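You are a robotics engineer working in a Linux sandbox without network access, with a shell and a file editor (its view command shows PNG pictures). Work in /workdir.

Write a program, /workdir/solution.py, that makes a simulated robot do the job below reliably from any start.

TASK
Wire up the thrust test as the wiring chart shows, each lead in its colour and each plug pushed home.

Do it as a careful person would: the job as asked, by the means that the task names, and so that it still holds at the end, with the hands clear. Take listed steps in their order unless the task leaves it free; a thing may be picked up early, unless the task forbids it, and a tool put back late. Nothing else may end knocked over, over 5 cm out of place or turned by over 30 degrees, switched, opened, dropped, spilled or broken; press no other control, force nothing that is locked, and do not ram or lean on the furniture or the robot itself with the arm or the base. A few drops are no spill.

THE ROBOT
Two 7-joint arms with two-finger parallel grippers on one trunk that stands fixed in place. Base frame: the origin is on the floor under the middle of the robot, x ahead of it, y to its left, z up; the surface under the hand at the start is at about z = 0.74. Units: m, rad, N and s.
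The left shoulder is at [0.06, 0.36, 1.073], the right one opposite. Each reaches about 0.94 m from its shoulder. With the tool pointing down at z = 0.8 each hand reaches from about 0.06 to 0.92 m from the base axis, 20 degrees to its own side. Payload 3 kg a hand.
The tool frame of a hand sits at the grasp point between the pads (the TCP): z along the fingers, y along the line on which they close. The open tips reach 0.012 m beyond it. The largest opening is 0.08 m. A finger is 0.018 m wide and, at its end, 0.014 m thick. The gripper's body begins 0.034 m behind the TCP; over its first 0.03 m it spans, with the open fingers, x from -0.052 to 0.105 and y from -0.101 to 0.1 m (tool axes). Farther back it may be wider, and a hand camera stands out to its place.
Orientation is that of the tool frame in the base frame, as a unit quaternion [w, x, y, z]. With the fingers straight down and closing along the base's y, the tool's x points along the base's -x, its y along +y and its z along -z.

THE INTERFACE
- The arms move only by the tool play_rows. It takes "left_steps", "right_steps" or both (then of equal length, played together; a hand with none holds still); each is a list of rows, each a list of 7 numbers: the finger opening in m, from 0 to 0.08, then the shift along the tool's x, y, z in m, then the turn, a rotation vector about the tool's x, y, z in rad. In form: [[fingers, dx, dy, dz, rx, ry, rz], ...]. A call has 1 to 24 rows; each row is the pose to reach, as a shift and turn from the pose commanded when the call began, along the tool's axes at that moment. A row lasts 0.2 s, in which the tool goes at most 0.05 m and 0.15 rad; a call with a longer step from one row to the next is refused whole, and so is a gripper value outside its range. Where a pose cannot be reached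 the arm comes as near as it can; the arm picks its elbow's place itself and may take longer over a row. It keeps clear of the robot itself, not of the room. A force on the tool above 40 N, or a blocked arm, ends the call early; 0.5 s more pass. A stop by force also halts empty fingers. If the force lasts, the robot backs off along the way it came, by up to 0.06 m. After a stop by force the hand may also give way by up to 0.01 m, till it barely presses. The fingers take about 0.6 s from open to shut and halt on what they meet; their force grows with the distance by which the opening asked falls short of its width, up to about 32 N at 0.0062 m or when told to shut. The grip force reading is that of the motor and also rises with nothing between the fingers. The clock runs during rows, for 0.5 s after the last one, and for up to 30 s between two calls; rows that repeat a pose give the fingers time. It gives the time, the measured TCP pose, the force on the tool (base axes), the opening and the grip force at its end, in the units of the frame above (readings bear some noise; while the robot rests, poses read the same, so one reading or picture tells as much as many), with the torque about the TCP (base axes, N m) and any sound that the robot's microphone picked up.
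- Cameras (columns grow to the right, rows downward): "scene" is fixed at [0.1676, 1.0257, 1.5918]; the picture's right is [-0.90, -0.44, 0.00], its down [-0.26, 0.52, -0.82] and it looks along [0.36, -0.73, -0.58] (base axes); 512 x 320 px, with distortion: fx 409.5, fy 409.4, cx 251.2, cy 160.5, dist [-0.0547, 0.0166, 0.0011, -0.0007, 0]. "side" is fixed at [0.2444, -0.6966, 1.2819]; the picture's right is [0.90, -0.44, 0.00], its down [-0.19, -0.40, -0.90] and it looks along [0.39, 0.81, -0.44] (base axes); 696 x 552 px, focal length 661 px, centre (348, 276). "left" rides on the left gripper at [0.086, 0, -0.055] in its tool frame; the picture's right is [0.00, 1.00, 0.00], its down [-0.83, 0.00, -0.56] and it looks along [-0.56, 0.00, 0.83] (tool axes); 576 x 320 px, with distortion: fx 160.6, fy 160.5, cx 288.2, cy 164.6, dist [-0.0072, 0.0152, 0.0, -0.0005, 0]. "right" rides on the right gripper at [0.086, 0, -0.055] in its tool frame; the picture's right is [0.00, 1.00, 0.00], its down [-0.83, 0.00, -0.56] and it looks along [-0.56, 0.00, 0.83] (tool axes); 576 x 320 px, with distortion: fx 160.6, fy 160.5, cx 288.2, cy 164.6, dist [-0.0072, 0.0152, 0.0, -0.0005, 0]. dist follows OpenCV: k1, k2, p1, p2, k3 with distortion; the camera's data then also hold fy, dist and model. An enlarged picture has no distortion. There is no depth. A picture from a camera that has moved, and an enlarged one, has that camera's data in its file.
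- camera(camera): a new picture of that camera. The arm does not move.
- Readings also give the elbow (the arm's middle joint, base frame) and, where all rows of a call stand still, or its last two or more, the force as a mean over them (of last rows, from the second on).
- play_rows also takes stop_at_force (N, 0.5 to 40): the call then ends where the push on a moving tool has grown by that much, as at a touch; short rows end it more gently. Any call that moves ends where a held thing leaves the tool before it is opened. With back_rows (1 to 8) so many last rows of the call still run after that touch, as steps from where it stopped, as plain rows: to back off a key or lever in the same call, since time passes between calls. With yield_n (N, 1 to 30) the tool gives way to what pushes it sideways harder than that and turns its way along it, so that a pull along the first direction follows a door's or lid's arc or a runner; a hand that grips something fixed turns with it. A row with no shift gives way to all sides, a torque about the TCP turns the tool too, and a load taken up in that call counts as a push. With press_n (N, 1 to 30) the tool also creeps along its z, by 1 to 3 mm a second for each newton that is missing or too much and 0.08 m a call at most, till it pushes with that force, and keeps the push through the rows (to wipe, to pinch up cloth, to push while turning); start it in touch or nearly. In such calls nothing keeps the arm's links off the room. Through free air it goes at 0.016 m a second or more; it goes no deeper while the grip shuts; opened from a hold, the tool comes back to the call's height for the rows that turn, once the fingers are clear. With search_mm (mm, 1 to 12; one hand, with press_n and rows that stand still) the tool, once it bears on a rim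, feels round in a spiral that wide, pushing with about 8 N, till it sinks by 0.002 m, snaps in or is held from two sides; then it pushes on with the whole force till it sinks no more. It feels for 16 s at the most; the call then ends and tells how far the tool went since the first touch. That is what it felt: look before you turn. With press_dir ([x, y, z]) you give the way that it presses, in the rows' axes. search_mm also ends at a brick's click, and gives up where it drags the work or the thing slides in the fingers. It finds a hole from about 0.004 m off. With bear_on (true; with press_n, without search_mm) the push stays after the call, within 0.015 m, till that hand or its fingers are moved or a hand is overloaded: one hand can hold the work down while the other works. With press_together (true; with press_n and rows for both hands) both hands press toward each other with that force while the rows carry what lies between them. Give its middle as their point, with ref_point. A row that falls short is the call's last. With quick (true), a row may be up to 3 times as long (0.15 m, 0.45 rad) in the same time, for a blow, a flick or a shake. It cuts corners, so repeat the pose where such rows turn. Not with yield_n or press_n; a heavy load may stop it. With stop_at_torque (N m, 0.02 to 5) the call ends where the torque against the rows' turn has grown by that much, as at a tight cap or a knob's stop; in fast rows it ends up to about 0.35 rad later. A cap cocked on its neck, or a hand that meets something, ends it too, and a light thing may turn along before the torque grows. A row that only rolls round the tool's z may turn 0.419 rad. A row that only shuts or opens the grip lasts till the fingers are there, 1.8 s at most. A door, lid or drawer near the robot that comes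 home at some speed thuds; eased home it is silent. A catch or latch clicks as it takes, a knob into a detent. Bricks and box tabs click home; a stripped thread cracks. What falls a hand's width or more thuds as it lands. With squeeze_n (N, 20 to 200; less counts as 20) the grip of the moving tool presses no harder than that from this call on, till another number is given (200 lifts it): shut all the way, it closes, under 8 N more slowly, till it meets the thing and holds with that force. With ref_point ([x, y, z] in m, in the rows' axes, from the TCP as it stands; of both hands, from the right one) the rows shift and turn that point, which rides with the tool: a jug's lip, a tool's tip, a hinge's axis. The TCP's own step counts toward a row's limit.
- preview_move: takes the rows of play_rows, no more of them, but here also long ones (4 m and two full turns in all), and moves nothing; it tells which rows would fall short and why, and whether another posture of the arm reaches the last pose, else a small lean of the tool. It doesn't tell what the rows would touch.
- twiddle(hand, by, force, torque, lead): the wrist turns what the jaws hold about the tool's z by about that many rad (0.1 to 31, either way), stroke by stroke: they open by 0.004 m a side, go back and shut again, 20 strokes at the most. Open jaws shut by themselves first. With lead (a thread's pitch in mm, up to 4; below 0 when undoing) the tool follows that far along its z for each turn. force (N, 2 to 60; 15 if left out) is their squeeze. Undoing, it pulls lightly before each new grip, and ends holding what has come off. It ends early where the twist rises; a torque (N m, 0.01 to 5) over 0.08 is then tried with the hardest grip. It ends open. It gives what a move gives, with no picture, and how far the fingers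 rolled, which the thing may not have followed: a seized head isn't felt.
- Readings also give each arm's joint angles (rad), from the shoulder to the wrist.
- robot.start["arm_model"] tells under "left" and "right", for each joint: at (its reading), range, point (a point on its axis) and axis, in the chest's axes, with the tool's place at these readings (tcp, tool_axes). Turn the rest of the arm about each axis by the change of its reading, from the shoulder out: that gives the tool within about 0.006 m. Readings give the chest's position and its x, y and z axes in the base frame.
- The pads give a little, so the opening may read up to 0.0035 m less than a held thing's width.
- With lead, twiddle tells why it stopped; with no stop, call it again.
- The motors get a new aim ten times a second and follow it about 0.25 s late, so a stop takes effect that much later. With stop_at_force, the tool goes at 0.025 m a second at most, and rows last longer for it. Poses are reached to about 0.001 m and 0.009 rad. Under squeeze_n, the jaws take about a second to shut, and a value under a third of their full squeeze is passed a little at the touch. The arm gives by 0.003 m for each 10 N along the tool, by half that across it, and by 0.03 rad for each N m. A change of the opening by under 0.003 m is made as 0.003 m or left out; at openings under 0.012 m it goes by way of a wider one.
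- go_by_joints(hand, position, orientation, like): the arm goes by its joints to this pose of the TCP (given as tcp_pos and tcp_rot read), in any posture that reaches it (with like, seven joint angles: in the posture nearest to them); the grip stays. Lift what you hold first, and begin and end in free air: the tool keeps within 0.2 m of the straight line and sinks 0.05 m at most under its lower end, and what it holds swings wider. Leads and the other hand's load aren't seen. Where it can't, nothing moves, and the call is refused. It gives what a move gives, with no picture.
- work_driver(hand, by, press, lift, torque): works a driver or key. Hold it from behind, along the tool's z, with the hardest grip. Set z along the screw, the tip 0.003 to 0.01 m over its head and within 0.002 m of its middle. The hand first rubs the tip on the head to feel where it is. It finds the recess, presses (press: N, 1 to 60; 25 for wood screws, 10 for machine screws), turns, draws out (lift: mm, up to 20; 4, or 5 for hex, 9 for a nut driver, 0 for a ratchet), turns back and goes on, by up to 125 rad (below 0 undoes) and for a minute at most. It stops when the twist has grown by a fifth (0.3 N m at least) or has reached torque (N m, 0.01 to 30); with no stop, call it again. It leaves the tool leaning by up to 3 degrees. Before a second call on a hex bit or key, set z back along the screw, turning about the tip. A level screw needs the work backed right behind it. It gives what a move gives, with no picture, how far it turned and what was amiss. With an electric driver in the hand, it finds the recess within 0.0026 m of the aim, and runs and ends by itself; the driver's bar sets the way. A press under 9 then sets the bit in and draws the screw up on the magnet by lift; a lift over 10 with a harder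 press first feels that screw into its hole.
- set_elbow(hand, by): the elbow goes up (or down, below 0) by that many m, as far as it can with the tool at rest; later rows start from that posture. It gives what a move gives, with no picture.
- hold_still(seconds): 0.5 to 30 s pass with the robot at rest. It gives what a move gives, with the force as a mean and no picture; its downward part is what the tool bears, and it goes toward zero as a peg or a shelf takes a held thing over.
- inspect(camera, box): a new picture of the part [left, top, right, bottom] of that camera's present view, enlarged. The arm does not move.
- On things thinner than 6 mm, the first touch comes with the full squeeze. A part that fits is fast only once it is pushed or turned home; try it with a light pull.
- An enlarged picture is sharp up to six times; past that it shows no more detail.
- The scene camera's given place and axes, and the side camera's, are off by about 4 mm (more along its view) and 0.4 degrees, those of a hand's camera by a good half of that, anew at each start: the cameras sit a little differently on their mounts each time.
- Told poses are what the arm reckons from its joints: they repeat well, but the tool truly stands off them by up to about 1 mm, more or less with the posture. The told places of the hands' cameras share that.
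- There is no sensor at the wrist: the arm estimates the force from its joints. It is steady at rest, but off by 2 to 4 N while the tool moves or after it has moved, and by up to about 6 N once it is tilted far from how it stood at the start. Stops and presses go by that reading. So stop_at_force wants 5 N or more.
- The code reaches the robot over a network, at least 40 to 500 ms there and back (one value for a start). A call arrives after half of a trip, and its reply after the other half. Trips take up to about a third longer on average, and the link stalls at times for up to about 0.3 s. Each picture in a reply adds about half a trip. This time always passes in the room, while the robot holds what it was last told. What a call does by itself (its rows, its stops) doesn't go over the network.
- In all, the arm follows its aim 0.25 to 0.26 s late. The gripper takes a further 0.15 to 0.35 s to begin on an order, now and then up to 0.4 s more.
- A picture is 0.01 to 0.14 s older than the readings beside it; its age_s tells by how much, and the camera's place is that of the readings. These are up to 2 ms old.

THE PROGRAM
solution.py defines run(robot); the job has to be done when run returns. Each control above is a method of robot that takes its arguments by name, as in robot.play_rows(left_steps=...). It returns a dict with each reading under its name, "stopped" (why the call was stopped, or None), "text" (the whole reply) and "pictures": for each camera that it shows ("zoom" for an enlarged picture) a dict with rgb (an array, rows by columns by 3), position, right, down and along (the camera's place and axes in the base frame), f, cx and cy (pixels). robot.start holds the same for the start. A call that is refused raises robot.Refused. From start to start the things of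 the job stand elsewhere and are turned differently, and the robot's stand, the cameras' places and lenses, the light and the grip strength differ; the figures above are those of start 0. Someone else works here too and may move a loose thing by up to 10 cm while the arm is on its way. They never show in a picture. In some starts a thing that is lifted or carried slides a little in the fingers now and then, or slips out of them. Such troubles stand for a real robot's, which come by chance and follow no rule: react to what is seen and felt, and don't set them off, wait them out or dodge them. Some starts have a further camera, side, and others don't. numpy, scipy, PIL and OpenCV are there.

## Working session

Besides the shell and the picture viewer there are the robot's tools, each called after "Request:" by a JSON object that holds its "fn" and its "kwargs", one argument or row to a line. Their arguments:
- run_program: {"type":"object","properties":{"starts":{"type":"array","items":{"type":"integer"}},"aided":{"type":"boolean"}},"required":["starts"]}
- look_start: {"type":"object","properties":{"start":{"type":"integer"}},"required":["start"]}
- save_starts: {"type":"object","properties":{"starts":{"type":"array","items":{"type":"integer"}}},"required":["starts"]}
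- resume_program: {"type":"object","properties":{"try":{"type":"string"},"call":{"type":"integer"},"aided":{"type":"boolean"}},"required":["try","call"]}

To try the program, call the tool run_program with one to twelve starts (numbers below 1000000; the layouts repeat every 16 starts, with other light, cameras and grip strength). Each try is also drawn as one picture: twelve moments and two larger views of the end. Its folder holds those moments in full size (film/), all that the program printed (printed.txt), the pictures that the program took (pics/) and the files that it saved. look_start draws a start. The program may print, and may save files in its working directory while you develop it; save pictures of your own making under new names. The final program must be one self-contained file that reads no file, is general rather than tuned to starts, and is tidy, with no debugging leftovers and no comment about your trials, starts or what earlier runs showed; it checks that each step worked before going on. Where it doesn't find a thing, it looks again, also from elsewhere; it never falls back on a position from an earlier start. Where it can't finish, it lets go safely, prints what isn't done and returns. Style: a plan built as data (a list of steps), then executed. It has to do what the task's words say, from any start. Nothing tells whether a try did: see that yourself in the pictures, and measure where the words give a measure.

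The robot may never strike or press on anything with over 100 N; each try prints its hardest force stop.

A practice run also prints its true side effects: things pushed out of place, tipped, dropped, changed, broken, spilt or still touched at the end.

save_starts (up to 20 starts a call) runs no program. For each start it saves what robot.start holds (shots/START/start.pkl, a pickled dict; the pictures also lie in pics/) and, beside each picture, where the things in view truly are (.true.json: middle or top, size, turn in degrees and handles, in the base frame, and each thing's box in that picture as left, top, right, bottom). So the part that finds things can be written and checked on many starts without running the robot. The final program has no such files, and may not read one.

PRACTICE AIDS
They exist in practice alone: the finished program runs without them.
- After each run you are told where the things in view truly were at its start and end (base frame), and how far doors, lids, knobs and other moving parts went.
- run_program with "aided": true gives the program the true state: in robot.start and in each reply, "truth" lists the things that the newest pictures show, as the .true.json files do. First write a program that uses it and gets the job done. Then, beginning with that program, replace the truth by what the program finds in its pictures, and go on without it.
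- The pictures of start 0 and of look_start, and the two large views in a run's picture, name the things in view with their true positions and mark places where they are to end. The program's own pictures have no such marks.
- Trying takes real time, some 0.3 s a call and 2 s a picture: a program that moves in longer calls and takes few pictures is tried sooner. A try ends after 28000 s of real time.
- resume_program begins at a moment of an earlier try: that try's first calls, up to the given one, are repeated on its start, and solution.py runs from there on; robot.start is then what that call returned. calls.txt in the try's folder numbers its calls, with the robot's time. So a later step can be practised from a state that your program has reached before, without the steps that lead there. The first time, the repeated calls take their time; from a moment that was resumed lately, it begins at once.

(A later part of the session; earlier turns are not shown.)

```bash
cd /workdir && cat src/a_core.py src/d_bench.py
```

```text
"""Wires up the thrust test: reads the chart, then plugs in every lead with the hands' cameras as guide."""
from dataclasses import dataclass

import cv2
import numpy as np
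from scipy import ndimage
from scipy.optimize import least_squares, linear_sum_assignment
from scipy.spatial.transform import Rotation

X, Y, Z = np.eye(3)
TABLE = 0.74

# The hand camera in the tool frame: its place, and its right, down and along axes as rows.
CAMERA_AT = np.array([0.086, 0.0, -0.055])
CAMERA_AXES = Rotation.from_matrix([[0, 1, 0], [-0.8271, 0, -0.5621], [-0.5621, 0, 0.8271]]).as_matrix()
OPEN = 0.08
FREE_HEIGHT = TABLE + 0.19


class Setback(Exception):
    """A step did not work; it may be tried again."""


def unit(v):
    return np.asarray(v, float) / max(np.linalg.norm(v), 1e-12)


def wrap(degrees):
    return (degrees + 180) % 360 - 180


def heading(v):
    return float(np.degrees(np.arctan2(v[1], v[0])))


def direction(yaw, rise=0.0):
    a, b = np.broadcast_arrays(np.radians(yaw), np.radians(rise))
    return np.stack([np.cos(a) * np.cos(b), np.sin(a) * np.cos(b), np.sin(b)], -1)


def attitude(yaw, lean):
    """Tool axes with the fingers leaning `lean` degrees from straight down toward `yaw`, the camera behind."""
    return Rotation.from_euler("ZY", [yaw, -lean], degrees=True).as_matrix() @ np.diag([-1.0, 1.0, -1.0])


def sample(image, uv):
    """Interpolated picture values at the pixel places uv (..., 2)."""
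    uv = np.asarray(uv, np.float32)
    flat = uv.reshape(-1, 2)
    padded = np.zeros((-(-len(flat) // 1024) * 1024, 2), np.float32)
    padded[:len(flat)] = flat
    out = cv2.remap(image, padded.reshape(-1, 1024, 2), None, cv2.INTER_LINEAR, borderMode=cv2.BORDER_REPLICATE)
    return out.reshape(-1, *image.shape[2:])[:len(flat)].reshape(uv.shape[:-1] + image.shape[2:])


class View:
    """An enlarged picture of a hand camera, with the place of the camera and of the tool that carries it."""

    def __init__(self, picture, mount_error):
        self.rgb = np.asarray(picture["rgb"], np.float32)
        self.axes = Rotation.from_matrix([picture["right"], picture["down"], picture["along"]]).as_matrix()
        self.f = picture["f"]
        self.centre = np.array([picture["cx"], picture["cy"]])
        self.size = np.array(self.rgb.shape[1::-1])
        self.tool_rot = self.axes.T @ CAMERA_AXES
        self.tool_pos = np.asarray(picture["position"]) - self.tool_rot @ CAMERA_AT
        self.pos = self.tool_pos + self.tool_rot @ (CAMERA_AT + mount_error)

    def project(self, points):
        local = (points - self.pos) @ self.axes.T
        return self.centre + self.f * local[..., :2] / np.maximum(local[..., 2:], 1e-4)

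    def contains(self, uv, margin=1.0):
        return np.all((uv >= margin) & (uv <= self.size - 1 - margin), axis=-1)

    def ray(self, uv):
        xy = (np.asarray(uv) - self.centre) / self.f
        return np.concatenate([xy, np.ones(xy.shape[:-1] + (1,))], -1) @ self.axes

    def on_plane(self, uv, point, normal):
        ray = self.ray(uv)
        return self.pos + ray * (((point - self.pos) @ normal) / (ray @ normal))[..., None]

    def rectify(self, origin, per_column, per_row, columns, rows):
        """The picture as it lies on a plane, and where on that plane it shows anything."""
        u, v = np.meshgrid(np.arange(columns), np.arange(rows))
        uv = self.project(origin + u[..., None] * per_column + v[..., None] * per_row)
        return sample(self.rgb, uv), self.contains(uv)


class Arm:
    """The joints of one arm: which poses it reaches with its elbow up, and with what angles."""

    def __init__(self, start, side):
        model = start["arm_model"][side]
        self.sign = 1 if side == "left" else -1
        chest, origin = np.array(start["chest axes"]), np.array(start["chest position"])
        self.rest, self.limits = np.array(model["at"]), np.array(model["range"]).T + [[0.06], [-0.06]]
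        self.points, self.axes = np.array(model["point"]) @ chest + origin, np.array(model["axis"]) @ chest
        self.tcp, self.rot = np.array(model["tcp"]) @ chest + origin, (np.array(model["tool_axes"]) @ chest).T
        self.limits[0, 3] = 0.55

    def pose(self, joints):
        """The tool's place and axes, and how they follow each joint."""
        turns = Rotation.from_rotvec(self.axes * (joints - self.rest)[:, None]).as_matrix()
        rot, shift, points, axes = np.eye(3), np.zeros(3), [], []
        for point, axis, turn in zip(self.points, self.axes, turns):
            points.append(rot @ point + shift)
            axes.append(rot @ axis)
            rot = rot @ turn
            shift = points[-1] - rot @ point
        pos = rot @ self.tcp + shift
        return pos, rot @ self.rot, np.hstack([np.cross(axes, pos - points), 0.3 * np.array(axes)]).T

    def yaw(self, rot):
        """The heading of an attitude, counted within the range that this wrist turns through."""
        return wrap(heading(rot[:, 1]) - 90 + 60 * self.sign) - 60 * self.sign

    def solve(self, pos, rot):
        """Joint angles for a pose, or None where it is out of reach."""
        joints = self.rest.copy()
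        joints[6] += np.radians(self.yaw(rot) - self.yaw(self.rot)) * self.axes[6, 2]
        for _ in range(40):
            at, axes, follows = self.pose(joints)
            error = np.r_[pos - at, 0.3 * Rotation.from_matrix(rot @ axes.T).as_rotvec()]
            if np.linalg.norm(error) < 0.0005:
                return joints
            follows = np.delete(follows, 2, 1)
            change = np.linalg.solve(follows.T @ follows + 1e-4 * np.eye(6), follows.T @ error)
            change *= min(1.0, 0.4 / np.abs(change).max())
            joints = np.clip(joints + np.insert(change, 2, -joints[2]), *self.limits)
        return None


class Hand:
    """One arm, moved to poses given in the base frame."""

    def __init__(self, robot, side):
        self.robot, self.side = robot, side
        self.arm = Arm(robot.start, side)
        self.lens = robot.start["pictures"][side]
        self.mount_error, self.white = np.zeros(3), np.zeros(3)
        self.opening, self.clicked = OPEN, False
        self.read(robot.start)
        self.pos, self.rot = self.told_pos, self.told_rot

    def read(self, reply):
        w, x, y, z = reply[self.side + "_tcp_rot"]
        self.told_rot = Rotation.from_quat([x, y, z, w]).as_matrix()
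        self.told_pos = np.array(reply[self.side + "_tcp_pos"])
        self.force = np.array(reply[self.side + "_ft_force"])
        self.width = reply[self.side + "_grip_width"]
        self.stopped = reply["stopped"]
        self.clicked |= "snap" in str(reply.get("heard"))

    def rows(self, poses):
        return [[float(v) for v in (self.opening, *self.rot.T @ (pos - self.pos),
                                    *Rotation.from_matrix(self.rot.T @ rot).as_rotvec())] for pos, rot in poses]

    def play(self, poses, **options):
        """Plays the poses as rows. True if the hand got to the last one."""
        for first in range(0, len(poses), 18):
            part = poses[first:first + 18]
            self.read(self.robot.play_rows(**{self.side + "_steps": self.rows(part)}, **options))
            self.pos, self.rot = part[-1]
            off = Rotation.from_matrix(self.rot.T @ self.told_rot).magnitude()
            if self.stopped or np.linalg.norm(self.told_pos - self.pos) > 0.004 or off > 0.03:
                self.pos, self.rot = self.told_pos, self.told_rot
                return False
        return True

    def path(self, waypoints, step):
        """Poses along straight lines through the waypoints (place, attitude or None)."""
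        poses, pos, rot = [], self.pos, self.rot
        for to_pos, to_rot in waypoints:
            to_pos, to_rot = np.asarray(to_pos, float), rot if to_rot is None else to_rot
            yaw, to_yaw = self.arm.yaw(rot), self.arm.yaw(to_rot)
            spin = Rotation.from_euler("z", to_yaw - yaw, degrees=True)
            rest = Rotation.from_matrix((spin.as_matrix() @ rot).T @ to_rot).as_rotvec()
            angle = np.radians(abs(to_yaw - yaw)) + np.linalg.norm(rest)
            count = int(max(1, np.ceil(np.linalg.norm(to_pos - pos) / step), np.ceil(angle / 0.14)))
            for share in np.arange(1, count + 1) / count:
                turn = Rotation.from_euler("z", (to_yaw - yaw) * share, degrees=True).as_matrix()
                poses.append((pos + (to_pos - pos) * share,
                              turn @ rot @ Rotation.from_rotvec(rest * share).as_matrix()))
            pos, rot = to_pos, to_rot
        return poses

    def go(self, *waypoints, step=0.045, **options):
        return self.play(self.path(waypoints, step), **options)

    def shift(self, by, **options):
        return self.go((self.pos + by, None), **options)

    def reaches(self, pos, rot):
        return self.arm.solve(pos, rot) is not None

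    def rise(self):
        """Straight up to where nothing on the bench is in the way."""
        if self.pos[2] < FREE_HEIGHT - 0.005:
            self.shift(Z * (FREE_HEIGHT - self.pos[2]))

    def travel(self, pos, rot):
        """Through the free air to a pose there, arriving with the elbow up."""
        self.rise()
        joints = self.arm.solve(pos, rot)
        if joints is not None:
            x, y, z, w = Rotation.from_matrix(rot).as_quat()
            try:
                self.read(self.robot.go_by_joints(hand=self.side, position=pos.tolist(), orientation=[w, x, y, z],
                                                  like=joints.tolist()))
                self.pos, self.rot = self.told_pos, self.told_rot
                if np.linalg.norm(self.pos - pos) < 0.005:
                    return True
            except self.robot.Refused:
                pass
        return self.go((pos, rot))

    def set_fingers(self, opening, **options):
        self.opening = opening
        self.play([(self.pos, self.rot)] * 6, **options)

    def look(self, point, zoom):
        """An enlarged picture around a point. It also tells where the tool stands."""
        local = CAMERA_AXES @ (self.rot.T @ (np.asarray(point) - self.pos) - CAMERA_AT - self.mount_error)
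        size = np.array(self.lens["rgb"].shape[1::-1])
        middle = self.lens["f"] * local[:2] / max(local[2], 1e-3) + [self.lens["cx"], self.lens["cy"]]
        half = size / zoom / 2
        middle = np.clip(middle, half, size - half)
        box = [int(round(v)) for v in (*(middle - half), *(middle + half))]
        view = View(self.robot.inspect(camera=self.side, box=box)["pictures"]["zoom"], self.mount_error)
        self.pos, self.rot = view.tool_pos, view.tool_rot
        return view


# ---------------------------------------------------------------- the bench

def hand_points(opening):
    """Points on the hand's lower edges and corners, in the tool frame."""
    profiles = [([(-0.025, -0.034), (-0.031, -0.046), (-0.031, -0.1)], 0.101),
                ([(0.025, -0.034), (0.031, -0.046), (0.031, -0.1)], 0.101),
                ([(-0.04, -0.047), (-0.052, -0.047), (-0.052, -0.06), (-0.052, -0.082)], 0.035),
                ([(0.096, -0.049), (0.105, -0.068), (0.09, -0.09)], 0.02),
                ([(-0.009, 0.012), (0.009, 0.012)], opening / 2 + 0.014),
                ([(-0.011, -0.015), (0.011, -0.015)], opening / 2 + 0.024)]
    return np.array([(x, y, z) for corners, half in profiles for x, z in corners for y in np.linspace(-half, half, 7)])


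@dataclass
class Bench:
    """The row of instruments: the sockets' places and the heading in which plugs go in."""
    sockets: np.ndarray
    yaw: float

    @property
    def inward(self):
        return direction(self.yaw)

    @property
    def leftward(self):
        return direction(self.yaw + 90)

    def gap(self, points):
        """How far in front of the instruments points lie."""
        return (self.sockets.mean(0) - points) @ self.inward

    def left(self, points):
        """How far left of the row's middle points lie."""
        return (points - self.sockets.mean(0)) @ self.leftward

    def place(self, gap, left, z):
        return (self.sockets.mean(0) - self.inward * gap + self.leftward * left) * [1, 1, 0] + Z * z

    def seated(self, socket):
        return Plug(self.sockets[socket], self.inward)

    def room(self, pos, rot, opening):
        """How far a hand that comes straight down to a pose stays off the instruments and the plugs in them."""
        points = hand_points(opening) @ rot.T + pos
        gap, height = self.gap(points), points[:, 2] - TABLE
        return min(np.maximum(gap, height - 0.108).min(), np.maximum(gap - BODY, height - 0.045).min())
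```

```bash
cd /workdir && cat src/c_leads.py
```

```text
# ---------------------------------------------------------------- the leads

PIN, BODY, SLEEVE = 0.018, 0.028, 0.010
BODY_RADIUS, CABLE_RADIUS = 0.0065, 0.002
LYING = TABLE + BODY_RADIUS
STRIDE = 0.004
GRIP_BEHIND = 0.017

# Leads are told from the table by their tint; white and grey share one, but grey is darker and bluer.
LEAD_TINTS = {"red": (0.97, -0.09), "yellow": (0.13, -0.88), "green": (-0.73, -0.54), "blue": (-0.36, 0.66)}
KINDS = [*LEAD_TINTS, "black", "pale"]


def kind_of(colour):
    return colour if colour in KINDS else "pale"


def shades_of(kind):
    """The kinds that a plug's pixels may be sorted into: a black one has light spots, and a pale one dark flanks."""
    return [kind] if kind in LEAD_TINTS else ["black", "pale"]


def ramp(value, low, high):
    return np.clip((value - low) / (high - low), 0, 1)


def disc(radius):
    return cv2.getStructuringElement(cv2.MORPH_ELLIPSE, (2 * radius + 1,) * 2)


def finger_white(view, width):
    """The tint that this camera gives to something neutral: the light backs of its fingers."""
    backs = np.array([(0.0094, sign * (width / 2 + 0.0116), z)
                      for sign in (1, -1) for z in np.linspace(-0.005, 0.005, 9)])
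    return tint(sample(view.rgb, view.project(backs @ view.tool_rot.T + view.tool_pos)).mean(0))


def finger_mask(view, width):
    """The pixels that the hand's own fingers may cover."""
    tip, neck, root = (0.008, 0.0095, 0.0145), (-0.007, 0.0095, 0.0145), (-0.034, 0.012, 0.03)
    mask = np.zeros(view.rgb.shape[:2], np.uint8)
    for sign in (1, -1):
        for levels in ((tip, neck), (neck, root)):
            corners = np.array([(x, sign * (width / 2 + y), z) for z, half, thick in levels
                                for x in (-half, half) for y in (0.0, thick)])
            uv = view.project(corners @ view.tool_rot.T + view.tool_pos)
            cv2.fillConvexPoly(mask, cv2.convexHull(np.int32(np.round(uv))), 1)
    return cv2.dilate(mask, np.ones((5, 5))) > 0


class Sight:
    """A view of the table, sorted into the kinds of lead that its pixels show."""

    def __init__(self, view, hand, bench):
        self.view = view
        pixels = np.stack(np.meshgrid(*map(np.arange, view.size)), -1)
        self.unseen = (bench.gap(view.on_plane(pixels, Z * TABLE, Z)) < 0.003) | (view.ray(pixels)[..., 2] > -0.05)
        self.unseen |= finger_mask(view, hand.width)
        tints = tint(cv2.GaussianBlur(view.rgb, (0, 0), 0.7)) - hand.white * [1, 1, 0]
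        table = self.table_behind(tints)
        change = tints - table
        matt = np.percentile(table[..., 2][~self.unseen], 30)
        self.whiteness = np.float32(tints @ [1, -1, 1] - 0.5 * matt + 0.12 * ramp(view.rgb.min(2), 244, 253))
        self.glare = np.float32(ramp(table[..., 2] - matt, 0.15, 0.3))
        self.masks = {}
        for kind, aim in LEAD_TINTS.items():
            toward = aim - table[..., :2]
            size = np.sum(toward ** 2, -1)
            share = np.sum(change[..., :2] * toward, -1) / size
            aside = np.abs(change[..., 0] * toward[..., 1] - change[..., 1] * toward[..., 0]) / size
            self.masks[kind] = ramp(share, 0.35, 0.8) * ramp(aside / np.maximum(share, 0.1), 0.5, 0.3)
        fringe = cv2.dilate(ramp(sum(self.masks.values()), 0.1, 0.4), np.ones((5, 5)))
        plain = ramp(np.linalg.norm(tints[..., :2], axis=-1), 0.26, 0.18) * (1 - fringe)
        neutral = change[..., :2].sum(-1) / np.maximum(-table[..., :2].sum(-1), 0.1)
        flank = disc(self.pixels(0.0025))
        light = cv2.dilate(ramp(neutral, 0.4, 0.7) * ramp(change[..., 2], 0.1, 0.25) * ~self.unseen, flank)
        self.masks["pale"] = plain * ramp(neutral, 0.35, 0.75) * light
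        self.masks["black"] = (plain * ramp(np.minimum(neutral, 1) - change[..., 2], 0.5, 1.0)
                               * ramp(-change[..., 2], 0.05, 0.25) * (1 - light))
        self.masks = {kind: np.float32(mask * ~self.unseen) for kind, mask in self.masks.items()}

    def pixels(self, length):
        """How many pixels a length on the table spans."""
        return max(2, int(length * self.view.f / (self.view.pos[2] - TABLE)))

    def table_behind(self, tints):
        """The tint of the bare table around each pixel."""
        step = self.pixels(0.005)
        _, nearest = ndimage.distance_transform_edt(self.unseen[::step, ::step], return_indices=True)
        small = cv2.blur(tints, (3, 3))[::step, ::step][tuple(nearest)]
        return cv2.resize(ndimage.median_filter(small, (11, 11, 1)), tuple(self.view.size))

    def covered(self, *kinds):
        """Where a lead of these kinds could lie without showing."""
        others = sum(mask for other, mask in self.masks.items() if other not in kinds)
        return np.maximum(cv2.dilate(np.minimum(others, 1), np.ones((3, 3))), self.unseen)

    def shape(self, kind):
        """The view, mask and cover to fit an outline to."""
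        kinds = shades_of(kind)
        return self.view, np.minimum(sum(self.masks[kind] for kind in kinds), 1), self.covered(*kinds)


@dataclass
class Plug:
    """The middle of the face that the pin stands on, and the way the pin points."""
    shoulder: np.ndarray
    axis: np.ndarray

    def behind(self, length):
        return self.shoulder - self.axis * length

    @property
    def middle(self):
        return self.behind(BODY / 2)

    @property
    def back(self):
        """Points along the top of the body."""
        return self.behind(np.linspace(0.004, BODY - 0.004, 6)[:, None]) + Z * BODY_RADIUS * 0.6

    @property
    def section(self):
        """Points all over the body's level section."""
        return self.back[:, None] + unit(np.cross(Z, self.axis)) * np.linspace(-0.006, 0.006, 13)[:, None] - Z * 0.002

    @property
    def pitch(self):
        return float(np.degrees(np.arcsin(np.clip(self.axis[2], -1, 1))))

    def overlaps(self, other):
        apart = (self.middle - other.middle)[:2]
        along = apart @ unit(other.axis[:2])
        return abs(along) < 0.8 * BODY and apart @ apart - along ** 2 < 0.01 ** 2


def plug_template(x, y, yaw):
    """Weights that score a plug with its middle at x = y = 0 and its pin toward yaw."""
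    along, aside = (x * d[0] + y * d[1] for d in (direction(yaw), direction(yaw + 90)))
    aside, end = np.abs(aside), BODY / 2
    parts = [(1.0, -end + 0.001, end - 0.001, 0.0025, 0.0055), (0.3, -end + 0.001, end - 0.001, 0.0, 0.0025),
             (0.3, -end - SLEEVE - 0.008, -end - 0.001, 0.0, 0.0025), (-0.4, -end, end, 0.009, 0.012),
             (-0.5, end + 0.004, end + 0.012, 0.003, 0.007), (-0.2, end + PIN + 0.001, end + PIN + 0.006, 0.0, 0.004),
             (-0.3, -end - 0.012, -end - 0.004, 0.0055, 0.009)]
    zones = [(along > back) & (along < front) & (aside >= inner) & (aside < outer)
             for _, back, front, inner, outer in parts]
    return sum(part[0] * zone / zone.sum() for part, zone in zip(parts, zones))


def side_outline(view, shoulder, axis):
    """Pixels on the outline of plugs' bodies and sleeves (..., n, 2), with the outward normals."""
    shoulder, axis = shoulder[..., None, :], axis[..., None, :]
    to_eye = view.pos - shoulder
    ahead = np.sum(to_eye * axis, -1, keepdims=True)
    near = to_eye - ahead * axis
    distance = np.linalg.norm(near, axis=-1, keepdims=True)
    near = near / distance
    side = np.cross(axis, near)
    edge = np.arccos(np.minimum(BODY_RADIUS / distance, 1))
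    points, tangents = [], []
    back = np.r_[np.linspace(0.002, BODY - 0.002, 7), BODY + SLEEVE * np.array([0.3, 0.55, 0.8])][:, None]
    radius = np.where(back < BODY, BODY_RADIUS - 0.0001, 0.0042 - 0.12 * (back - BODY))
    for sign in (1, -1):
        points.append(shoulder - axis * back + radius * (near * np.cos(edge) + sign * side * np.sin(edge)))
        tangents.append(axis + 0 * back)
    for end, faces_eye in ((0.0, ahead > 0), (BODY, ahead < -BODY)):
        shares = np.linspace(-0.85, 0.85, 10)[:, None]
        angle = np.where(faces_eye, np.pi + shares * (np.pi - edge), shares * edge)
        points.append(shoulder - axis * end + (BODY_RADIUS - 0.0002) * (near * np.cos(angle) + side * np.sin(angle)))
        tangents.append(side * np.cos(angle) - near * np.sin(angle))
    points, tangents = np.concatenate(points, -2), np.concatenate(tangents, -2)
    uv = view.project(points)
    normals = (view.project(points + 1e-4 * tangents) - uv)[..., ::-1] * [1, -1]
    outward = np.sign(np.sum(normals * (uv - view.project(shoulder - axis * BODY / 2)), -1, keepdims=True))
    return uv, normals * outward / np.maximum(np.linalg.norm(normals, axis=-1, keepdims=True), 1e-9)


def rear_outline(view, shoulder, axis):
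    """The part of that outline that shows against the table when the plug is in a socket."""
    keep = np.r_[5:10, 15:20, 30:33, 37:40]
    return [part[..., keep, :] for part in side_outline(view, shoulder, axis)]


def end_outline(view, shoulder, axis):
    """The same for the rounded top and bottom of plugs' bodies that are seen from nearly straight behind."""
    angles = np.linspace(0, 2 * np.pi, 48, endpoint=False)[:, None]
    upright = np.cross(axis, view.axes[0])[..., None, :]
    rim = (BODY_RADIUS - 0.0002) * (view.axes[0] * np.cos(angles) + upright * np.sin(angles))
    uv = view.project(np.concatenate([(shoulder - axis * back)[..., None, :] + rim for back in (0, BODY)], -2))
    normals = direction(np.r_[np.arange(30, 151, 7.5), np.arange(210, 331, 7.5)])[:, :2]
    return np.take_along_axis(uv, np.argmax(uv @ normals.T, -2)[..., None], -2), normals


def fit_outline(pictures, outline, model, guess, leeway, reach):
    """Moves a plug model onto the edges of masks, given as (view, mask, covered).

    Gives the model's numbers and the share of its outline that was found. `leeway` tells how far each number
    may stray from the guess, and `reach` how far edges are sought, in metres."""
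    numbers = np.array(guess, float)
    for within in (reach, reach / 2, 0.0012):
        edges = []
        for view, mask, covered in pictures:
            shoulder, axis = model(numbers)
            uv, normals = outline(view, shoulder, axis)
            scale = view.f / ((shoulder - view.pos) @ view.axes[2])
            offsets = np.linspace(-1, 1, 25) * max(within * scale, 2.0)
            half = max(1.5, 0.0007 * scale)
            line = uv[:, None] + offsets[:, None] * normals[:, None]
            inner, outer = line - half * normals[:, None], line + half * normals[:, None]
            drop = sample(mask, inner) - sample(mask, outer) + 0.5 * (
                sample(mask, (line + inner) / 2) - sample(mask, (line + outer) / 2))
            offset, strength = peak_offsets(drop - 0.1 * (offsets / offsets[-1]) ** 2, offsets)
            found = uv + offset[:, None] * normals
            clear = (sample(covered, found + half * normals) < 0.5) & view.contains(found, 2)
            edges.append((view, found, normals, ramp(strength, 0.4, 0.9) * clear, scale))

        def misfit(p):
            errors = [np.sum((outline(view, *model(p))[0] - found) * normals, 1) * weight / max(0.4, 0.0002 * scale)
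                      for view, found, normals, weight, scale in edges]
            return np.concatenate([*errors, (p - guess) / leeway])

        fit = least_squares(misfit, numbers, x_scale=leeway, loss="soft_l1", max_nfev=12)
        numbers = fit.x
    weights = np.concatenate([weight for _, _, _, weight, _ in edges])
    return numbers, float(np.mean((weights > 0.3) & (np.abs(fit.fun[:len(weights)]) < 2.5 * weights)))


def fit_plug(sights, kind, plug, leeway=(0.005, 0.005, 0.003, 10, 5), reach=0.003):
    """A plug on the table, refined in several sights, and the share of its outline that they show."""
    def model(p):
        axis = direction(p[3], p[4])
        return p[:3] + axis * BODY / 2, axis

    pictures = [sight.shape(kind) for sight in sights]
    guess = [*plug.middle, heading(plug.axis), plug.pitch]
    numbers, share = fit_outline(pictures, side_outline, model, guess, np.array(leeway), reach)
    return Plug(*model(numbers)), share


def fit_seat(sights, kind, seated):
    """How far a plug stands out of its place in a socket; None if none shows there."""
    def model(p):
        return seated.behind(p[0]) + np.cross(Z, seated.axis) * p[1], seated.axis

    pictures = [sight.shape(kind) for sight in sights]
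    fits = [fit_outline(pictures, rear_outline, model, [out, 0.0], np.array([0.003, 0.001]), 0.0025)
            for out in np.arange(0, PIN, 0.004)]
    (out, _), share = max(fits, key=lambda fit: fit[1])
    print(f"   seat {kind} out {out * 1000:.1f} share {share:.2f}", [round(f[1], 2) for f in fits])  # dev
    return out if share > 0.42 else None


def fit_hold(sight, kind, expected):
    """Where a plug sits between the fingers (tool frame), from a sight with the table behind it; None if none shows."""
    view, mask, covered = sight.shape(kind)
    above, pivot = np.cross(expected.axis, -Y), expected.behind(GRIP_BEHIND)

    def in_tool(p):
        turn = np.radians(p[..., 1:])
        axis = expected.axis * np.cos(turn) + above * np.sin(turn)
        return pivot + above * p[..., :1] + axis * GRIP_BEHIND, axis

    def model(p):
        shoulder, axis = in_tool(p)
        return shoulder @ view.tool_rot.T + view.tool_pos, axis @ view.tool_rot.T

    leeway = np.array([0.002, 6])
    grid = np.mgrid[-6:9.1:0.4, -45:46:1.5].reshape(2, -1).T * [0.001, 1]
    uv, normals = end_outline(view, *model(grid))
    inner, outer = sample(mask, uv - 3 * normals), sample(np.maximum(mask, covered), uv + 3 * normals)
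    score = np.mean(inner * (1 - outer) - 0.5 * (1 - inner) * (1 - sample(covered, uv - 3 * normals)), 1)
    guess = grid[np.argmax(score - 0.025 * np.linalg.norm(grid / leeway, axis=1))]
    numbers, share = fit_outline([(view, mask, covered)], end_outline, model, guess, leeway, 0.0012)
    return Plug(*in_tool(numbers)) if share > 0.25 else None


class Survey:
    """What three sights from above agree on: maps of where leads of each kind lie, and how high."""
    RES = 0.0015
    LEVELS = TABLE + 0.0025 + 0.004 * np.arange(16)

    def __init__(self, sights, centre, size):
        self.sights = sights
        self.origin = np.asarray(centre[:2]) - np.asarray(size) / 2
        self.shape = tuple(int(length / self.RES) for length in size)
        self.seen = np.min([self.lift(sight, np.float32(~sight.unseen), self.LEVELS[:1])[0] for sight in sights], 0) > 0.5  # dev
        self.volumes, self.maps, self.heights, self.tall = {}, {}, {}, {}
        for kind in KINDS:
            masks = [cv2.GaussianBlur(sight.masks[kind], (0, 0), 0.7) for sight in sights]
            covers = [np.maximum(sight.covered(kind), sight.glare * (kind == "pale")) for sight in sights]
            volume = self.volumes[kind] = self.agree(masks, covers, self.LEVELS)
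            lying = [cv2.dilate(self.drop(sight, volume[:2]), np.ones((3, 3))) for sight in sights]
            raised = self.agree([np.maximum(mask - 1.5 * part, 0) for mask, part in zip(masks, lying)],
                                [np.maximum(cover, part) for cover, part in zip(covers, lying)], self.LEVELS[2:])
            sure = np.concatenate([volume[:2], np.minimum(volume[2:], 1.5 * raised)])
            self.maps[kind] = sure.max(0)
            around = ndimage.uniform_filter(sure + volume, (1, 3, 3)) - 0.01 * np.arange(len(volume))[:, None, None]
            self.heights[kind] = np.float32(self.LEVELS[around.argmax(0)])
            thick = cv2.morphologyEx(np.uint8(self.maps[kind] > 0.45), cv2.MORPH_OPEN, disc(3))
            off_table = self.heights[kind] > self.LEVELS[0] + 0.001
            self.tall[kind] = np.float32((cv2.dilate(thick, disc(1)) > 0) | off_table)
        self.plugs = {kind: self.find_plugs(kind) for kind in KINDS}
        self.pins = np.zeros(self.shape, np.float32)
        for plug in sum(self.plugs.values(), []):
            pin = self.cells([plug.shoulder, plug.behind(0.002 - PIN)])
            cv2.polylines(self.pins, [np.int32(np.round(pin))], False, 1, 2)

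    def homography(self, view, z):
        """From the cells of a map at height z (rows along x, columns along y) to a view's pixels."""
        lens = np.array([[view.f, 0, view.centre[0]], [0, view.f, view.centre[1]], [0, 0, 1]]) @ view.axes
        return lens @ np.stack([Y * self.RES, X * self.RES, np.r_[self.origin, z] - view.pos], 1)

    def lift(self, sight, image, levels, outside=0.0):
        """An image as it would lie at each of these heights."""
        return np.array([cv2.warpPerspective(image, self.homography(sight.view, z), self.shape[::-1],
                                             borderValue=outside, flags=cv2.INTER_LINEAR | cv2.WARP_INVERSE_MAP)
                         for z in levels])

    def drop(self, sight, layers):
        """The lowest layers of a volume as a sight would show them."""
        return np.max([cv2.warpPerspective(layer, self.homography(sight.view, z), tuple(sight.view.size))
                       for layer, z in zip(layers, self.LEVELS)], 0)

    def agree(self, masks, covers, levels):
        """Where in space two sights show something and the third does not deny it."""
        shown = np.array([self.lift(sight, mask, levels) for sight, mask in zip(self.sights, masks)])
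        hidden = np.array([self.lift(sight, cover, levels, 1.0) for sight, cover in zip(self.sights, covers)])
        second = np.minimum(shown[:2].max(0), np.maximum(shown[:2].min(0), shown[2]))
        return np.sqrt(np.maximum(shown, 0.45 * hidden).min(0) * second)

    def cells(self, points):
        return ((np.asarray(points)[..., :2] - self.origin) / self.RES)[..., ::-1]

    def read(self, image, points, outside=0.0):
        cells = self.cells(points)
        inside = np.all((cells >= 0) & (cells < np.array(self.shape[::-1]) - 1), -1)
        return np.where(inside, sample(np.float32(image), cells), outside)

    def find_plugs(self, kind):
        """All plugs of a kind, the clearest first."""
        reach, yaws = int(0.038 / self.RES), np.arange(0, 360, 10)
        x, y = np.mgrid[-reach:reach + 1, -reach:reach + 1] * self.RES
        templates = np.float32([plug_template(x, y, yaw).ravel() for yaw in yaws])
        candidates = []
        for level in range(1, 12, 2):
            layer = self.volumes[kind][level]
            cells = np.nonzero(cv2.blur(layer, (5, 5)) > 0.55)
            patches = np.lib.stride_tricks.sliding_window_view(np.pad(layer, reach), x.shape)[cells]
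            scores = patches.reshape(-1, x.size) @ templates.T - 0.01 * level
            places = self.origin + np.stack(cells, 1) * self.RES
            candidates += [(row.max(), yaws[row.argmax()], *place, self.LEVELS[level])
                           for row, place in zip(scores, places) if row.max() > 0.82]
        tried, found, clearness = [], [], []
        for _, yaw, *middle in sorted(candidates, reverse=True):
            rough = Plug(middle + direction(yaw) * BODY / 2, direction(yaw))
            if len(tried) < 10 and not any(map(rough.overlaps, tried + found)):
                tried.append(rough)
                plug, share = fit_plug(self.sights, kind, rough)
                fill = np.median([np.mean(sample(sight.masks[kind], sight.view.project(plug.section)))
                                  for sight in self.sights])
                if share > 0.3 and fill > 0.6 and share + fill > 1.1 and not any(map(plug.overlaps, found)):
                    found.append(plug)
                    clearness.append(share + fill)
        return [found[k] for k in np.argsort(clearness)[::-1]]

    def trace(self, kind, plug, ends):
        """Points along the cable that leaves a plug, up to one of the given cable ends or as far as it shows."""
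        shown = cv2.GaussianBlur(self.maps[kind], (0, 0), 0.8)
        hidden = np.max([self.maps[other] for other in KINDS if other != kind], 0)
        beside = cv2.dilate(shown, disc(7))
        gain = np.maximum(shown, 0.3 * np.minimum(cv2.dilate(hidden, np.ones((5, 5))), 2 * beside)) - 0.35
        paths = plug.behind(BODY + SLEEVE)[None, None, :2]
        yaws, totals, best = np.array([heading(-plug.axis)]), np.zeros(1), (0.0, paths[0])
        turns = np.array([-30, -20, -11, -4, 0, 4, 11, 20, 30])
        for count in range(95):
            new_yaws = (yaws[:, None] + turns).ravel()
            parents = np.repeat(np.arange(len(yaws)), len(turns))
            points = paths[parents, -1] + STRIDE * direction(new_yaws)[:, :2]
            again = np.linalg.norm(paths[parents, :-4] - points[:, None], axis=-1).min(1, initial=1.0) < 0.004
            new_totals = (totals[parents] + np.where(again, -0.1, self.read(gain, points, -0.35))
                          - np.tile(0.25 * (turns / 30) ** 2, len(yaws)))
            order = np.argsort(-new_totals)
            _, first = np.unique(np.round(np.c_[points / 0.002, new_yaws / 15])[order], axis=0, return_index=True)
            keep = order[np.sort(first)[:120]]
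            paths = np.concatenate([paths[parents[keep]], points[keep, None]], 1)
            yaws, totals = new_yaws[keep], new_totals[keep]
            if totals[0] > best[0]:
                best = (totals[0], paths[0])
            arrived = count > 30 and any(np.linalg.norm(paths[0, -1] - end[:2]) < 0.005 for end in ends)
            if arrived or totals[0] < best[0] - 3:
                break
        return np.c_[best[1], ndimage.median_filter(self.read(self.heights[kind], best[1], TABLE), 5, mode="nearest")]

    def whiteness(self, plug):
        """How light against the table, and how little blue, a plug's body is."""
        return float(np.median([sample(sight.whiteness, sight.view.project(plug.section[:, 2:-2])).mean()
                                for sight in self.sights]))
```

```bash
cd /workdir && sed -n 1,400p src/e_job.py
```

```text
# ---------------------------------------------------------------- taking hold

LEAN, LEAST_LEAN = 22, 18
PLUG_OPENING, CABLE_OPENING = 0.023, 0.015
STAGING_GAP, LANE = 0.16, 0.11
CLEAR_GAP = 0.085  # From this far out, a held plug's pin rises past the plugs in the sockets.
CARRY_HEIGHT = TABLE + 0.105
SHORTEST_CABLE = 0.27


@dataclass
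class Grip:
    """A way to take a lead, `behind` a plug's shoulder: leaning to plug it in, or upright to move it."""
    hand: Hand
    point: np.ndarray
    forward: float
    yaw: float
    lean: float
    behind: float

    @classmethod
    def of_plug(cls, hand, plug, turn, lean, behind):
        forward = heading(plug.axis)
        return cls(hand, plug.behind(behind), forward, forward + turn, lean, behind)

    @property
    def on_plug(self):
        return self.behind < BODY

    @property
    def skew(self):
        """The angle between the pads and the lead."""
        return wrap(2 * (self.yaw - self.forward)) / 2

    @property
    def opening(self):
        if self.behind < 0:
            return 0.012
        if not self.on_plug:
            return CABLE_OPENING + 0.00025 * abs(self.skew)
        return PLUG_OPENING if self.lean else 0.02

    @property
    def widths(self):
        """Between which widths the fingers stop if they hold what they should."""
        if self.on_plug:
            return 0.0095 if self.lean else 0.0015, 0.0138
        return -1.0 if self.lean else 0.0006, 0.009 if self.behind < BODY + 2 * SLEEVE else 0.0048

    @property
    def tip_height(self):
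        """Upright fingers still hold a plug when they stay above the cables that lie flat beside it."""
        if not self.on_plug:
            return 0.0
        return 0.0006 if self.lean else 0.0036

    @property
    def rot(self):
        return attitude(self.yaw, self.lean)

    @property
    def pos(self):
        lean = np.radians(self.lean)
        lowest = TABLE + 0.012 * np.cos(lean) + 0.009 * np.sin(abs(lean)) + self.tip_height
        z = max(lowest, self.point[2] + 0.005)
        return np.r_[self.point[:2], z] - direction(self.yaw) * (z - self.point[2]) * np.tan(lean)

    def moved(self, point, turn):
        """The same hold, brought to another point on the table and turned."""
        return Grip(self.hand, np.r_[point[:2], TABLE], self.forward + turn, self.yaw + turn, self.lean, self.behind)

    def clutter(self, survey, kind):
        """The area in square millimetres that other things take where the fingers, and a plug, need room."""
        half = self.opening / 2 + 0.0155
        along, aside = np.mgrid[-0.012:0.017:0.0015, -half:half:0.0015]
        pads = self.forward + self.skew
        offsets = along[..., None] * direction(pads) + aside[..., None] * direction(pads + 90)
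        points = self.point + offsets
        ahead, off = offsets @ direction(self.forward), np.abs(offsets @ direction(self.forward + 90))
        own = off < (0.011 if self.on_plug else 0.007)
        own_pin = (off < 0.0045) & (ahead > self.behind - 0.003)
        needed = (along < 0.012) | (own & (self.lean > 0))
        flat = 0.1 if self.tip_height > CABLE_RADIUS else 1.0
        taken = [(survey.read(survey.maps[other], points) > 0.45) * ~(own & (other in shades_of(kind)))
                 * np.maximum(survey.read(survey.tall[other], points), flat) for other in KINDS]
        return float(np.sum(np.max(taken + [survey.read(survey.pins, points)], 0)[needed & ~own_pin])) * 1.5 ** 2


@dataclass
class End:
    """A loose end of a lead: its plug, seen or guessed, and the cable behind it."""
    plug: Plug
    cable: np.ndarray
    seen: bool = True

    def grips(self, hand, index, skews=(0,)):
        """Upright holds on a point of the cable, from either side."""
        near = self.cable[index - 2:index + 3]
        forward = heading(near[0] - near[-1])
        grips = [Grip(hand, near.mean(0), forward, forward + turn + skew, 0, BODY + SLEEVE + index * STRIDE)
                 for turn in (0, 180) for skew in skews]
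        return sorted(grips, key=lambda grip: abs(wrap(grip.yaw + 30 * hand.arm.sign)))

    def clearance(self, survey, kind):
        """A map of the distance to the nearest thing on the table other than this end."""
        own = np.zeros(survey.shape, np.uint8)
        line = np.r_[[self.plug.behind(-PIN)], self.cable[:25]]
        cv2.polylines(own, [np.int32(survey.cells(line))], False, 1, int(0.018 / survey.RES))
        taken = np.any([(survey.maps[other] > 0.45) & ~((own > 0) & (other in shades_of(kind))) for other in KINDS], 0)
        return ndimage.distance_transform_edt(~taken) * survey.RES


def spread(places, least):
    """Places on a line, moved apart as little as will leave them `least` from each other."""
    order = np.argsort(places)
    places = np.array(places, float)
    for _ in range(50):
        for low, high in zip(order, order[1:]):
            places[[low, high]] += max(0.0, least - places[high] + places[low]) * np.array([-0.5, 0.5])
    return places


# ---------------------------------------------------------------- the job

STARTED, CLICKED, HOME = range(3)


class Job:
    """The steps of the wiring, and what they have found out."""

    def __init__(self, robot):
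        self.left, self.right = self.hands = [Hand(robot, "left"), Hand(robot, "right")]
        self.parked = set()
        self.attempt = 0
        self.bench, self.chart, self.aims = None, None, {hand: {} for hand in self.hands}
        self.last_seen, self.lanes, self.lengths, self.white_above = {}, {}, {}, {}
        self.plugged, self.verified = {}, set()
        self.missed_at, self.laid_at = [], []
        self.held = None

    # ---- moving and looking

    @property
    def elsewhere(self):
        """How far to the side a step looks from when it is tried again."""
        return (0.0, 0.03, -0.03, 0.06, -0.06)[self.attempt % 5]

    def park(self, hand):
        if hand not in self.parked:
            hand.travel(np.array([0.42, 0.5 * hand.arm.sign, 1.05]), attitude(0, 0))
            self.parked.add(hand)

    def use(self, hand):
        self.park(self.right if hand is self.left else self.left)
        self.parked.discard(hand)
        return hand

    def hands_for(self, point):
        """First the hand that is at work, unless the place lies well on the other one's side."""
        return sorted(self.hands, key=lambda hand: -point[1] * hand.arm.sign - (0 if hand in self.parked else 0.2))

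    def sight(self, hand, point, zoom):
        return Sight(hand.look(point, zoom), hand, self.bench)

    def survey(self, hand, centre, height=0.32):
        """Looks at the table around a place from three sides."""
        self.use(hand)
        sights = []
        for back, aside in ((0.12, 0.24), (0.45, 0.0), (0.12, -0.24)):
            rot = attitude(self.bench.yaw, np.degrees(np.arctan(back)) - 19)
            pos = centre + height * (Z - back * self.bench.inward + aside * self.bench.leftward) - rot @ CAMERA_AT
            if sights:
                hand.go((pos, rot))
            else:
                hand.travel(pos, rot)
            sights.append(self.sight(hand, centre, 1.8))
        return Survey(sights, centre, (1.25 * height, 1.5 * height))

    # ---- getting to know the bench

    def calibrate(self, side):
        hand = self.use(getattr(self, side))
        pos = np.array([0.55, 0.25 * hand.arm.sign + 3 * self.elsewhere, 1.0])
        hand.travel(pos, attitude(0, -10 + 5 * self.attempt))
        hand.mount_error = np.zeros(3)
        view = hand.look(hand.pos, 2.5)
        hand.mount_error = measure_mount(view, hand.width)
        view.pos = view.pos + view.tool_rot @ hand.mount_error
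        hand.white = finger_white(view, hand.width)

    def find_instruments(self):
        views = []
        for hand in self.hands:
            pos = np.array([0.55 + self.elsewhere, 0.05 + 0.2 * hand.arm.sign + self.elsewhere, FREE_HEIGHT])
            self.use(hand).travel(pos, attitude(0, 25))
            views += [hand.look([0.79, pos[1] + aside, TABLE + SOCKET_HEIGHT], 3) for aside in (-0.11, 0.11)]
        self.bench = Bench(*find_socket_row(views))

    def measure_sockets(self, side):
        """Sees from close by, as this arm reckons them, the sockets that it reaches."""
        hand, bench = self.use(getattr(self, side)), self.bench
        rot = attitude(bench.yaw, 25)
        near = [k for k, socket in enumerate(bench.sockets) if socket[1] * hand.arm.sign > -0.07]
        first, last = bench.left(bench.sockets[[near[0], near[-1]]])
        sightings = []
        for count, left in enumerate(np.linspace(first - 0.02, last + 0.02, 6 + self.attempt)):
            pos = bench.place(0.075, left + self.elsewhere / 2, CARRY_HEIGHT)
            if not count:
                hand.travel(np.r_[pos[:2], FREE_HEIGHT], rot)
            hand.go((pos, rot))
            view = hand.look(bench.place(0, left, TABLE + SOCKET_HEIGHT), 2)
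            rings = [(k, find_ring(view, socket, bench.yaw)) for k, socket in enumerate(bench.sockets)
                     if abs(bench.left(socket) - left) < 0.11]
            sightings += [(k, view, pixel) for k, pixel in rings if pixel is not None]
        first = 0
        for _, labels, _ in INSTRUMENTS:
            own = range(first, first + len(labels))
            if any(k in near for k in own):
                places = fit_instrument([(k - first, view, pixel) for k, view, pixel in sightings if k in own],
                                        bench.sockets[own], bench.yaw)
                self.aims[hand].update({k: place for k, place in zip(own, places) if k in near})
                bench.sockets[own] = places
            first += len(labels)

    def study_chart(self):
        hand = self.use(self.hands_for(self.bench.sockets.mean(0))[self.attempt % 2])
        hand.travel(self.bench.place(0.17, self.elsewhere, 1.2 + self.elsewhere), attitude(self.bench.yaw, 45))
        self.chart = read_chart(hand.look(self.bench.place(-0.18, 0, 1.04), 2.3))

    def learn_white(self, hand, values):
        """Sets the line between grey and white for a camera, from the whiteness of three or four plugs."""
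        values = np.sort(values)
        if len(values) in (3, 4) and hand not in self.white_above:
            split = 2 if len(values) == 4 else 1 + int(np.argmax(np.diff(values)))
            grey, white = values[:split], values[split:]
            if white[0] - grey[-1] > 0.07 and white.mean() - grey.mean() > 0.12:
                self.white_above[hand] = (white.mean() + grey.mean()) / 2

    def find_leads(self):
        """Notes where each lead lies, and gives it a lane."""
        bench = self.bench
        seen, pale = {colour: [] for colour in COLOURS}, {hand: [] for hand in self.hands}
        for left in np.array([0.3, 0.1, -0.1, -0.3]) + self.elsewhere:
            hand = self.left if left > (0.0, 0.2, -0.2)[self.attempt % 3] else self.right
            survey = self.survey(hand, bench.place(0.17, left, TABLE))
            for kind in KINDS:
                for plug in self.loose_plugs(survey, kind):
                    if kind != "pale":
                        seen[kind].append(plug.middle)
                    elif not any(plug.overlaps(other) for _, other in pale[hand]):
                        pale[hand].append((survey.whiteness(plug), plug))
        for hand, plugs in pale.items():
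            self.learn_white(hand, [value for value, _ in plugs])
            print("   pale", hand.side, np.round([value for value, _ in plugs], 2))  # dev
            for value, plug in plugs if hand in self.white_above else []:
                seen["white" if value > self.white_above[hand] else "grey"].append(plug.middle)
        if not self.white_above:
            raise Setback("the white and the grey lead were not told apart")
        self.last_seen = {colour: (np.min(middles, 0) + np.max(middles, 0)) / 2
                          for colour, middles in seen.items() if middles}
        self.lanes = dict(zip(self.last_seen, spread([bench.left(place) for place in self.last_seen.values()], LANE)))

    # ---- finding a lead

    def open_sockets(self, colour):
        return [k for k in self.chart[colour] if k not in self.plugged]

    def anchor(self, colour):
        """The lead's one plug that is in already, if there is one."""
        return next((self.bench.seated(k) for k in self.chart[colour] if k in self.plugged), None)

    def has_twin(self, colour):
        """Whether a lead of the same tint still has a loose end."""
        return any(self.open_sockets(other) for other in COLOURS
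                   if other != colour and kind_of(other) == kind_of(colour))

    def loose_plugs(self, survey, kind):
        """The plugs that a survey shows on the table before the instruments, but not in a socket."""
        return [plug for plug in survey.plugs[kind] if abs(self.bench.left(plug.middle)) < 0.54
                and np.linalg.norm(self.bench.sockets - plug.shoulder, axis=1).min() > PIN]

    def ends_in(self, survey, colour, hand):
        """The loose ends of a lead that a survey shows, from left to right."""
        kind = kind_of(colour)
        fixed = [self.bench.seated(k) for k in range(len(SOCKETS))]
        plugs = self.loose_plugs(survey, kind)
        stops = [plug.behind(BODY + SLEEVE) for plug in plugs + fixed]
        ends = [End(plug, survey.trace(kind, plug, stops[:k] + stops[k + 1:])) for k, plug in enumerate(plugs)]
        if self.has_twin(colour):
            sign = 1 if colour == "white" else -1
            margins = [sign * (survey.whiteness(plug) - self.white_above[hand]) for plug in plugs]
            print("   pale", np.round(margins, 2), round(self.white_above[hand], 2))  # dev
            ends = ([end for end, margin in zip(ends, margins) if margin > 0.04]
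                    + [end for end, margin in zip(ends, margins) if 0 < margin <= 0.04])
        return sorted(ends[:len(self.open_sockets(colour))], key=lambda end: -self.bench.left(end.plug.middle))

    def locate(self, colour):
        """A survey with the lead's loose ends near its middle, and those ends; none if they show nowhere."""
        bench = self.bench
        seen = self.last_seen.get(colour, bench.sockets[list(self.chart[colour])].mean(0))
        places = [(bench.gap(seen), bench.left(seen) + self.elsewhere / 2)]
        places += [(gap, bench.left(seen) + aside) for gap in (0.16, 0.32) for aside in (0.15, -0.15, 0.0)]
        places += [(0.2, left) for left in (0.36, 0.12, -0.12, -0.36)]
        for count in range(len(places)):
            gap, left = places.pop(0)
            centre = bench.place(max(gap + 0.04, 0.16), np.clip(left, -0.45, 0.45), TABLE)
            hand = next(hand for hand in self.hands_for(centre)
                        if hand in self.white_above or not self.has_twin(colour))
            survey = self.survey(hand, centre)
            ends = self.ends_in(survey, colour, hand)
            if ends:
                middle = self.last_seen[colour] = np.mean([end.plug.middle for end in ends], 0)
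                off = max(abs(bench.left(middle) - left), 1.5 * (bench.gap(middle) - bench.gap(centre)))
                if (len(ends) == len(self.open_sockets(colour)) or count) and (off < 0.12 or count > 2):
                    if len(ends) == 2 and np.linalg.norm(ends[0].cable[-1] - ends[1].cable[0]) < 0.012:
                        self.lengths[colour] = STRIDE * len(ends[0].cable)
                    return survey, ends
                places.insert(0, (bench.gap(middle), bench.left(middle)))
        return None, []

    def follow(self, colour):
        """The same for a plug that lies hidden: it is where the cable from the lead's seated plug ends."""
        bench, anchor = self.bench, self.anchor(colour)
        if anchor:
            centre = bench.place(0.16, bench.left(anchor.shoulder) + 2 * self.elsewhere, TABLE)
            survey = self.survey(self.hands_for(centre)[0], centre)
            cable = survey.trace(kind_of(colour), anchor, [])[::-1]
            if len(cable) > 25:
                plug = Plug(np.r_[cable[0, :2], LYING], direction(heading(cable[0] - cable[4])))
                return survey, End(plug, cable[6:], seen=False)
        raise Setback(f"no loose plug of the {colour} lead was found")

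    # ---- taking and laying down

    def fits(self, grip):
        return self.bench.room(grip.pos, grip.rot, grip.opening) > 0.006 and grip.hand.reaches(grip.pos, grip.rot)

    def misses(self, grip):
        """How often the fingers have failed at this place."""
        return sum(np.linalg.norm((point - grip.point)[:2]) < 0.006 for point in self.missed_at)

    def can_take(self, grip, survey, colour):
        allowed = 25 if grip.on_plug else 8
        return grip.clutter(survey, kind_of(colour)) + 13 * self.misses(grip) <= allowed and self.fits(grip)

    def can_move(self, grip, target):
        """Whether the hand gets from one hold to the other without winding its wrist the long way round."""
        swing = grip.hand.arm.yaw(target.rot) - grip.hand.arm.yaw(grip.rot)
        return abs(swing - (target.yaw - grip.yaw)) < 1 and self.fits(target)

    def look_closely(self, grip, colour, plug):
        """Sees a loose plug once more on the way down to it, and gives the hold and the plug as they are then."""
        hand = grip.hand
        if plug.middle[2] < LYING + 0.005 and abs(plug.pitch) < 14:
            level = direction(heading(plug.axis))
            plug = Plug(np.r_[plug.middle[:2], LYING] + level * BODY / 2, level)
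        sights = []
        for up, rot in ((0.13, attitude(grip.yaw, 0)), (0.095, grip.rot)):
            hand.go((grip.pos + Z * up, rot))
            sights.append(self.sight(hand, plug.middle, 3))
        plug, share = fit_plug(sights, kind_of(colour), plug, (0.005, 0.005, 0.00003, 8, 0.1), 0.005)
        print(f"   close {share:.2f}")  # dev
        if share < 0.3:
            raise Setback(f"the {colour} plug is no longer where it was seen")
        return Grip.of_plug(hand, plug, grip.yaw - grip.forward, grip.lean, grip.behind), plug

    def take(self, grip, colour, plug=None):
        """Closes the fingers on a plug or a cable."""
        hand = self.use(grip.hand)
        self.missed_at.append(grip.point)
        self.verified.clear()
        hand.travel(np.r_[grip.pos[:2], FREE_HEIGHT], attitude(grip.yaw, 0))
        hand.opening, hand.clicked = grip.opening, False
        if plug and grip.on_plug:
            grip, plug = self.look_closely(grip, colour, plug)
        if not hand.go((grip.pos + Z * 0.095, grip.rot), (grip.pos + Z * 0.045, None), step=0.025):
            raise Setback(f"the hand did not get above the {colour} lead")
        hand.go(*[(grip.pos + Z * up, grip.rot) for up in (0.014, 0.009, 0.005, 0.002, 0.0)], stop_at_force=8)
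        if hand.told_pos[2] > grip.pos[2] + 0.0035 - grip.tip_height / 2:
            raise Setback(f"the hand met something on its way down to the {colour} lead")
        hand.set_fingers(0.0, squeeze_n=200 if grip.lean else 20)
        if not grip.widths[0] < hand.width < grip.widths[1]:
            raise Setback(f"the fingers closed to {hand.width * 1000:.1f} mm at the {colour} lead")
        self.missed_at.pop()
        self.held = grip
        return grip, plug

    def carry(self, hand, *waypoints):
        """Moves a held lead; slowly and ready to stop at a tug once there is a plugged lead for it to hang on."""
        return hand.go(*waypoints, **({"stop_at_force": 8} if self.plugged else {"step": 0.02}))

    def let_go(self, hand, opening=PLUG_OPENING):
        """Opens the fingers if they are shut, and wide once they are over the lead, so that it cannot wedge in them."""
        self.held = None
        if not hand.opening:
            hand.set_fingers(opening)
            hand.go((hand.pos + Z * 0.03 - hand.rot[:, 2] * [1, 1, 0] * 0.015, None), step=0.012)
            hand.set_fingers(OPEN)
        hand.rise()
        hand.opening = OPEN
```

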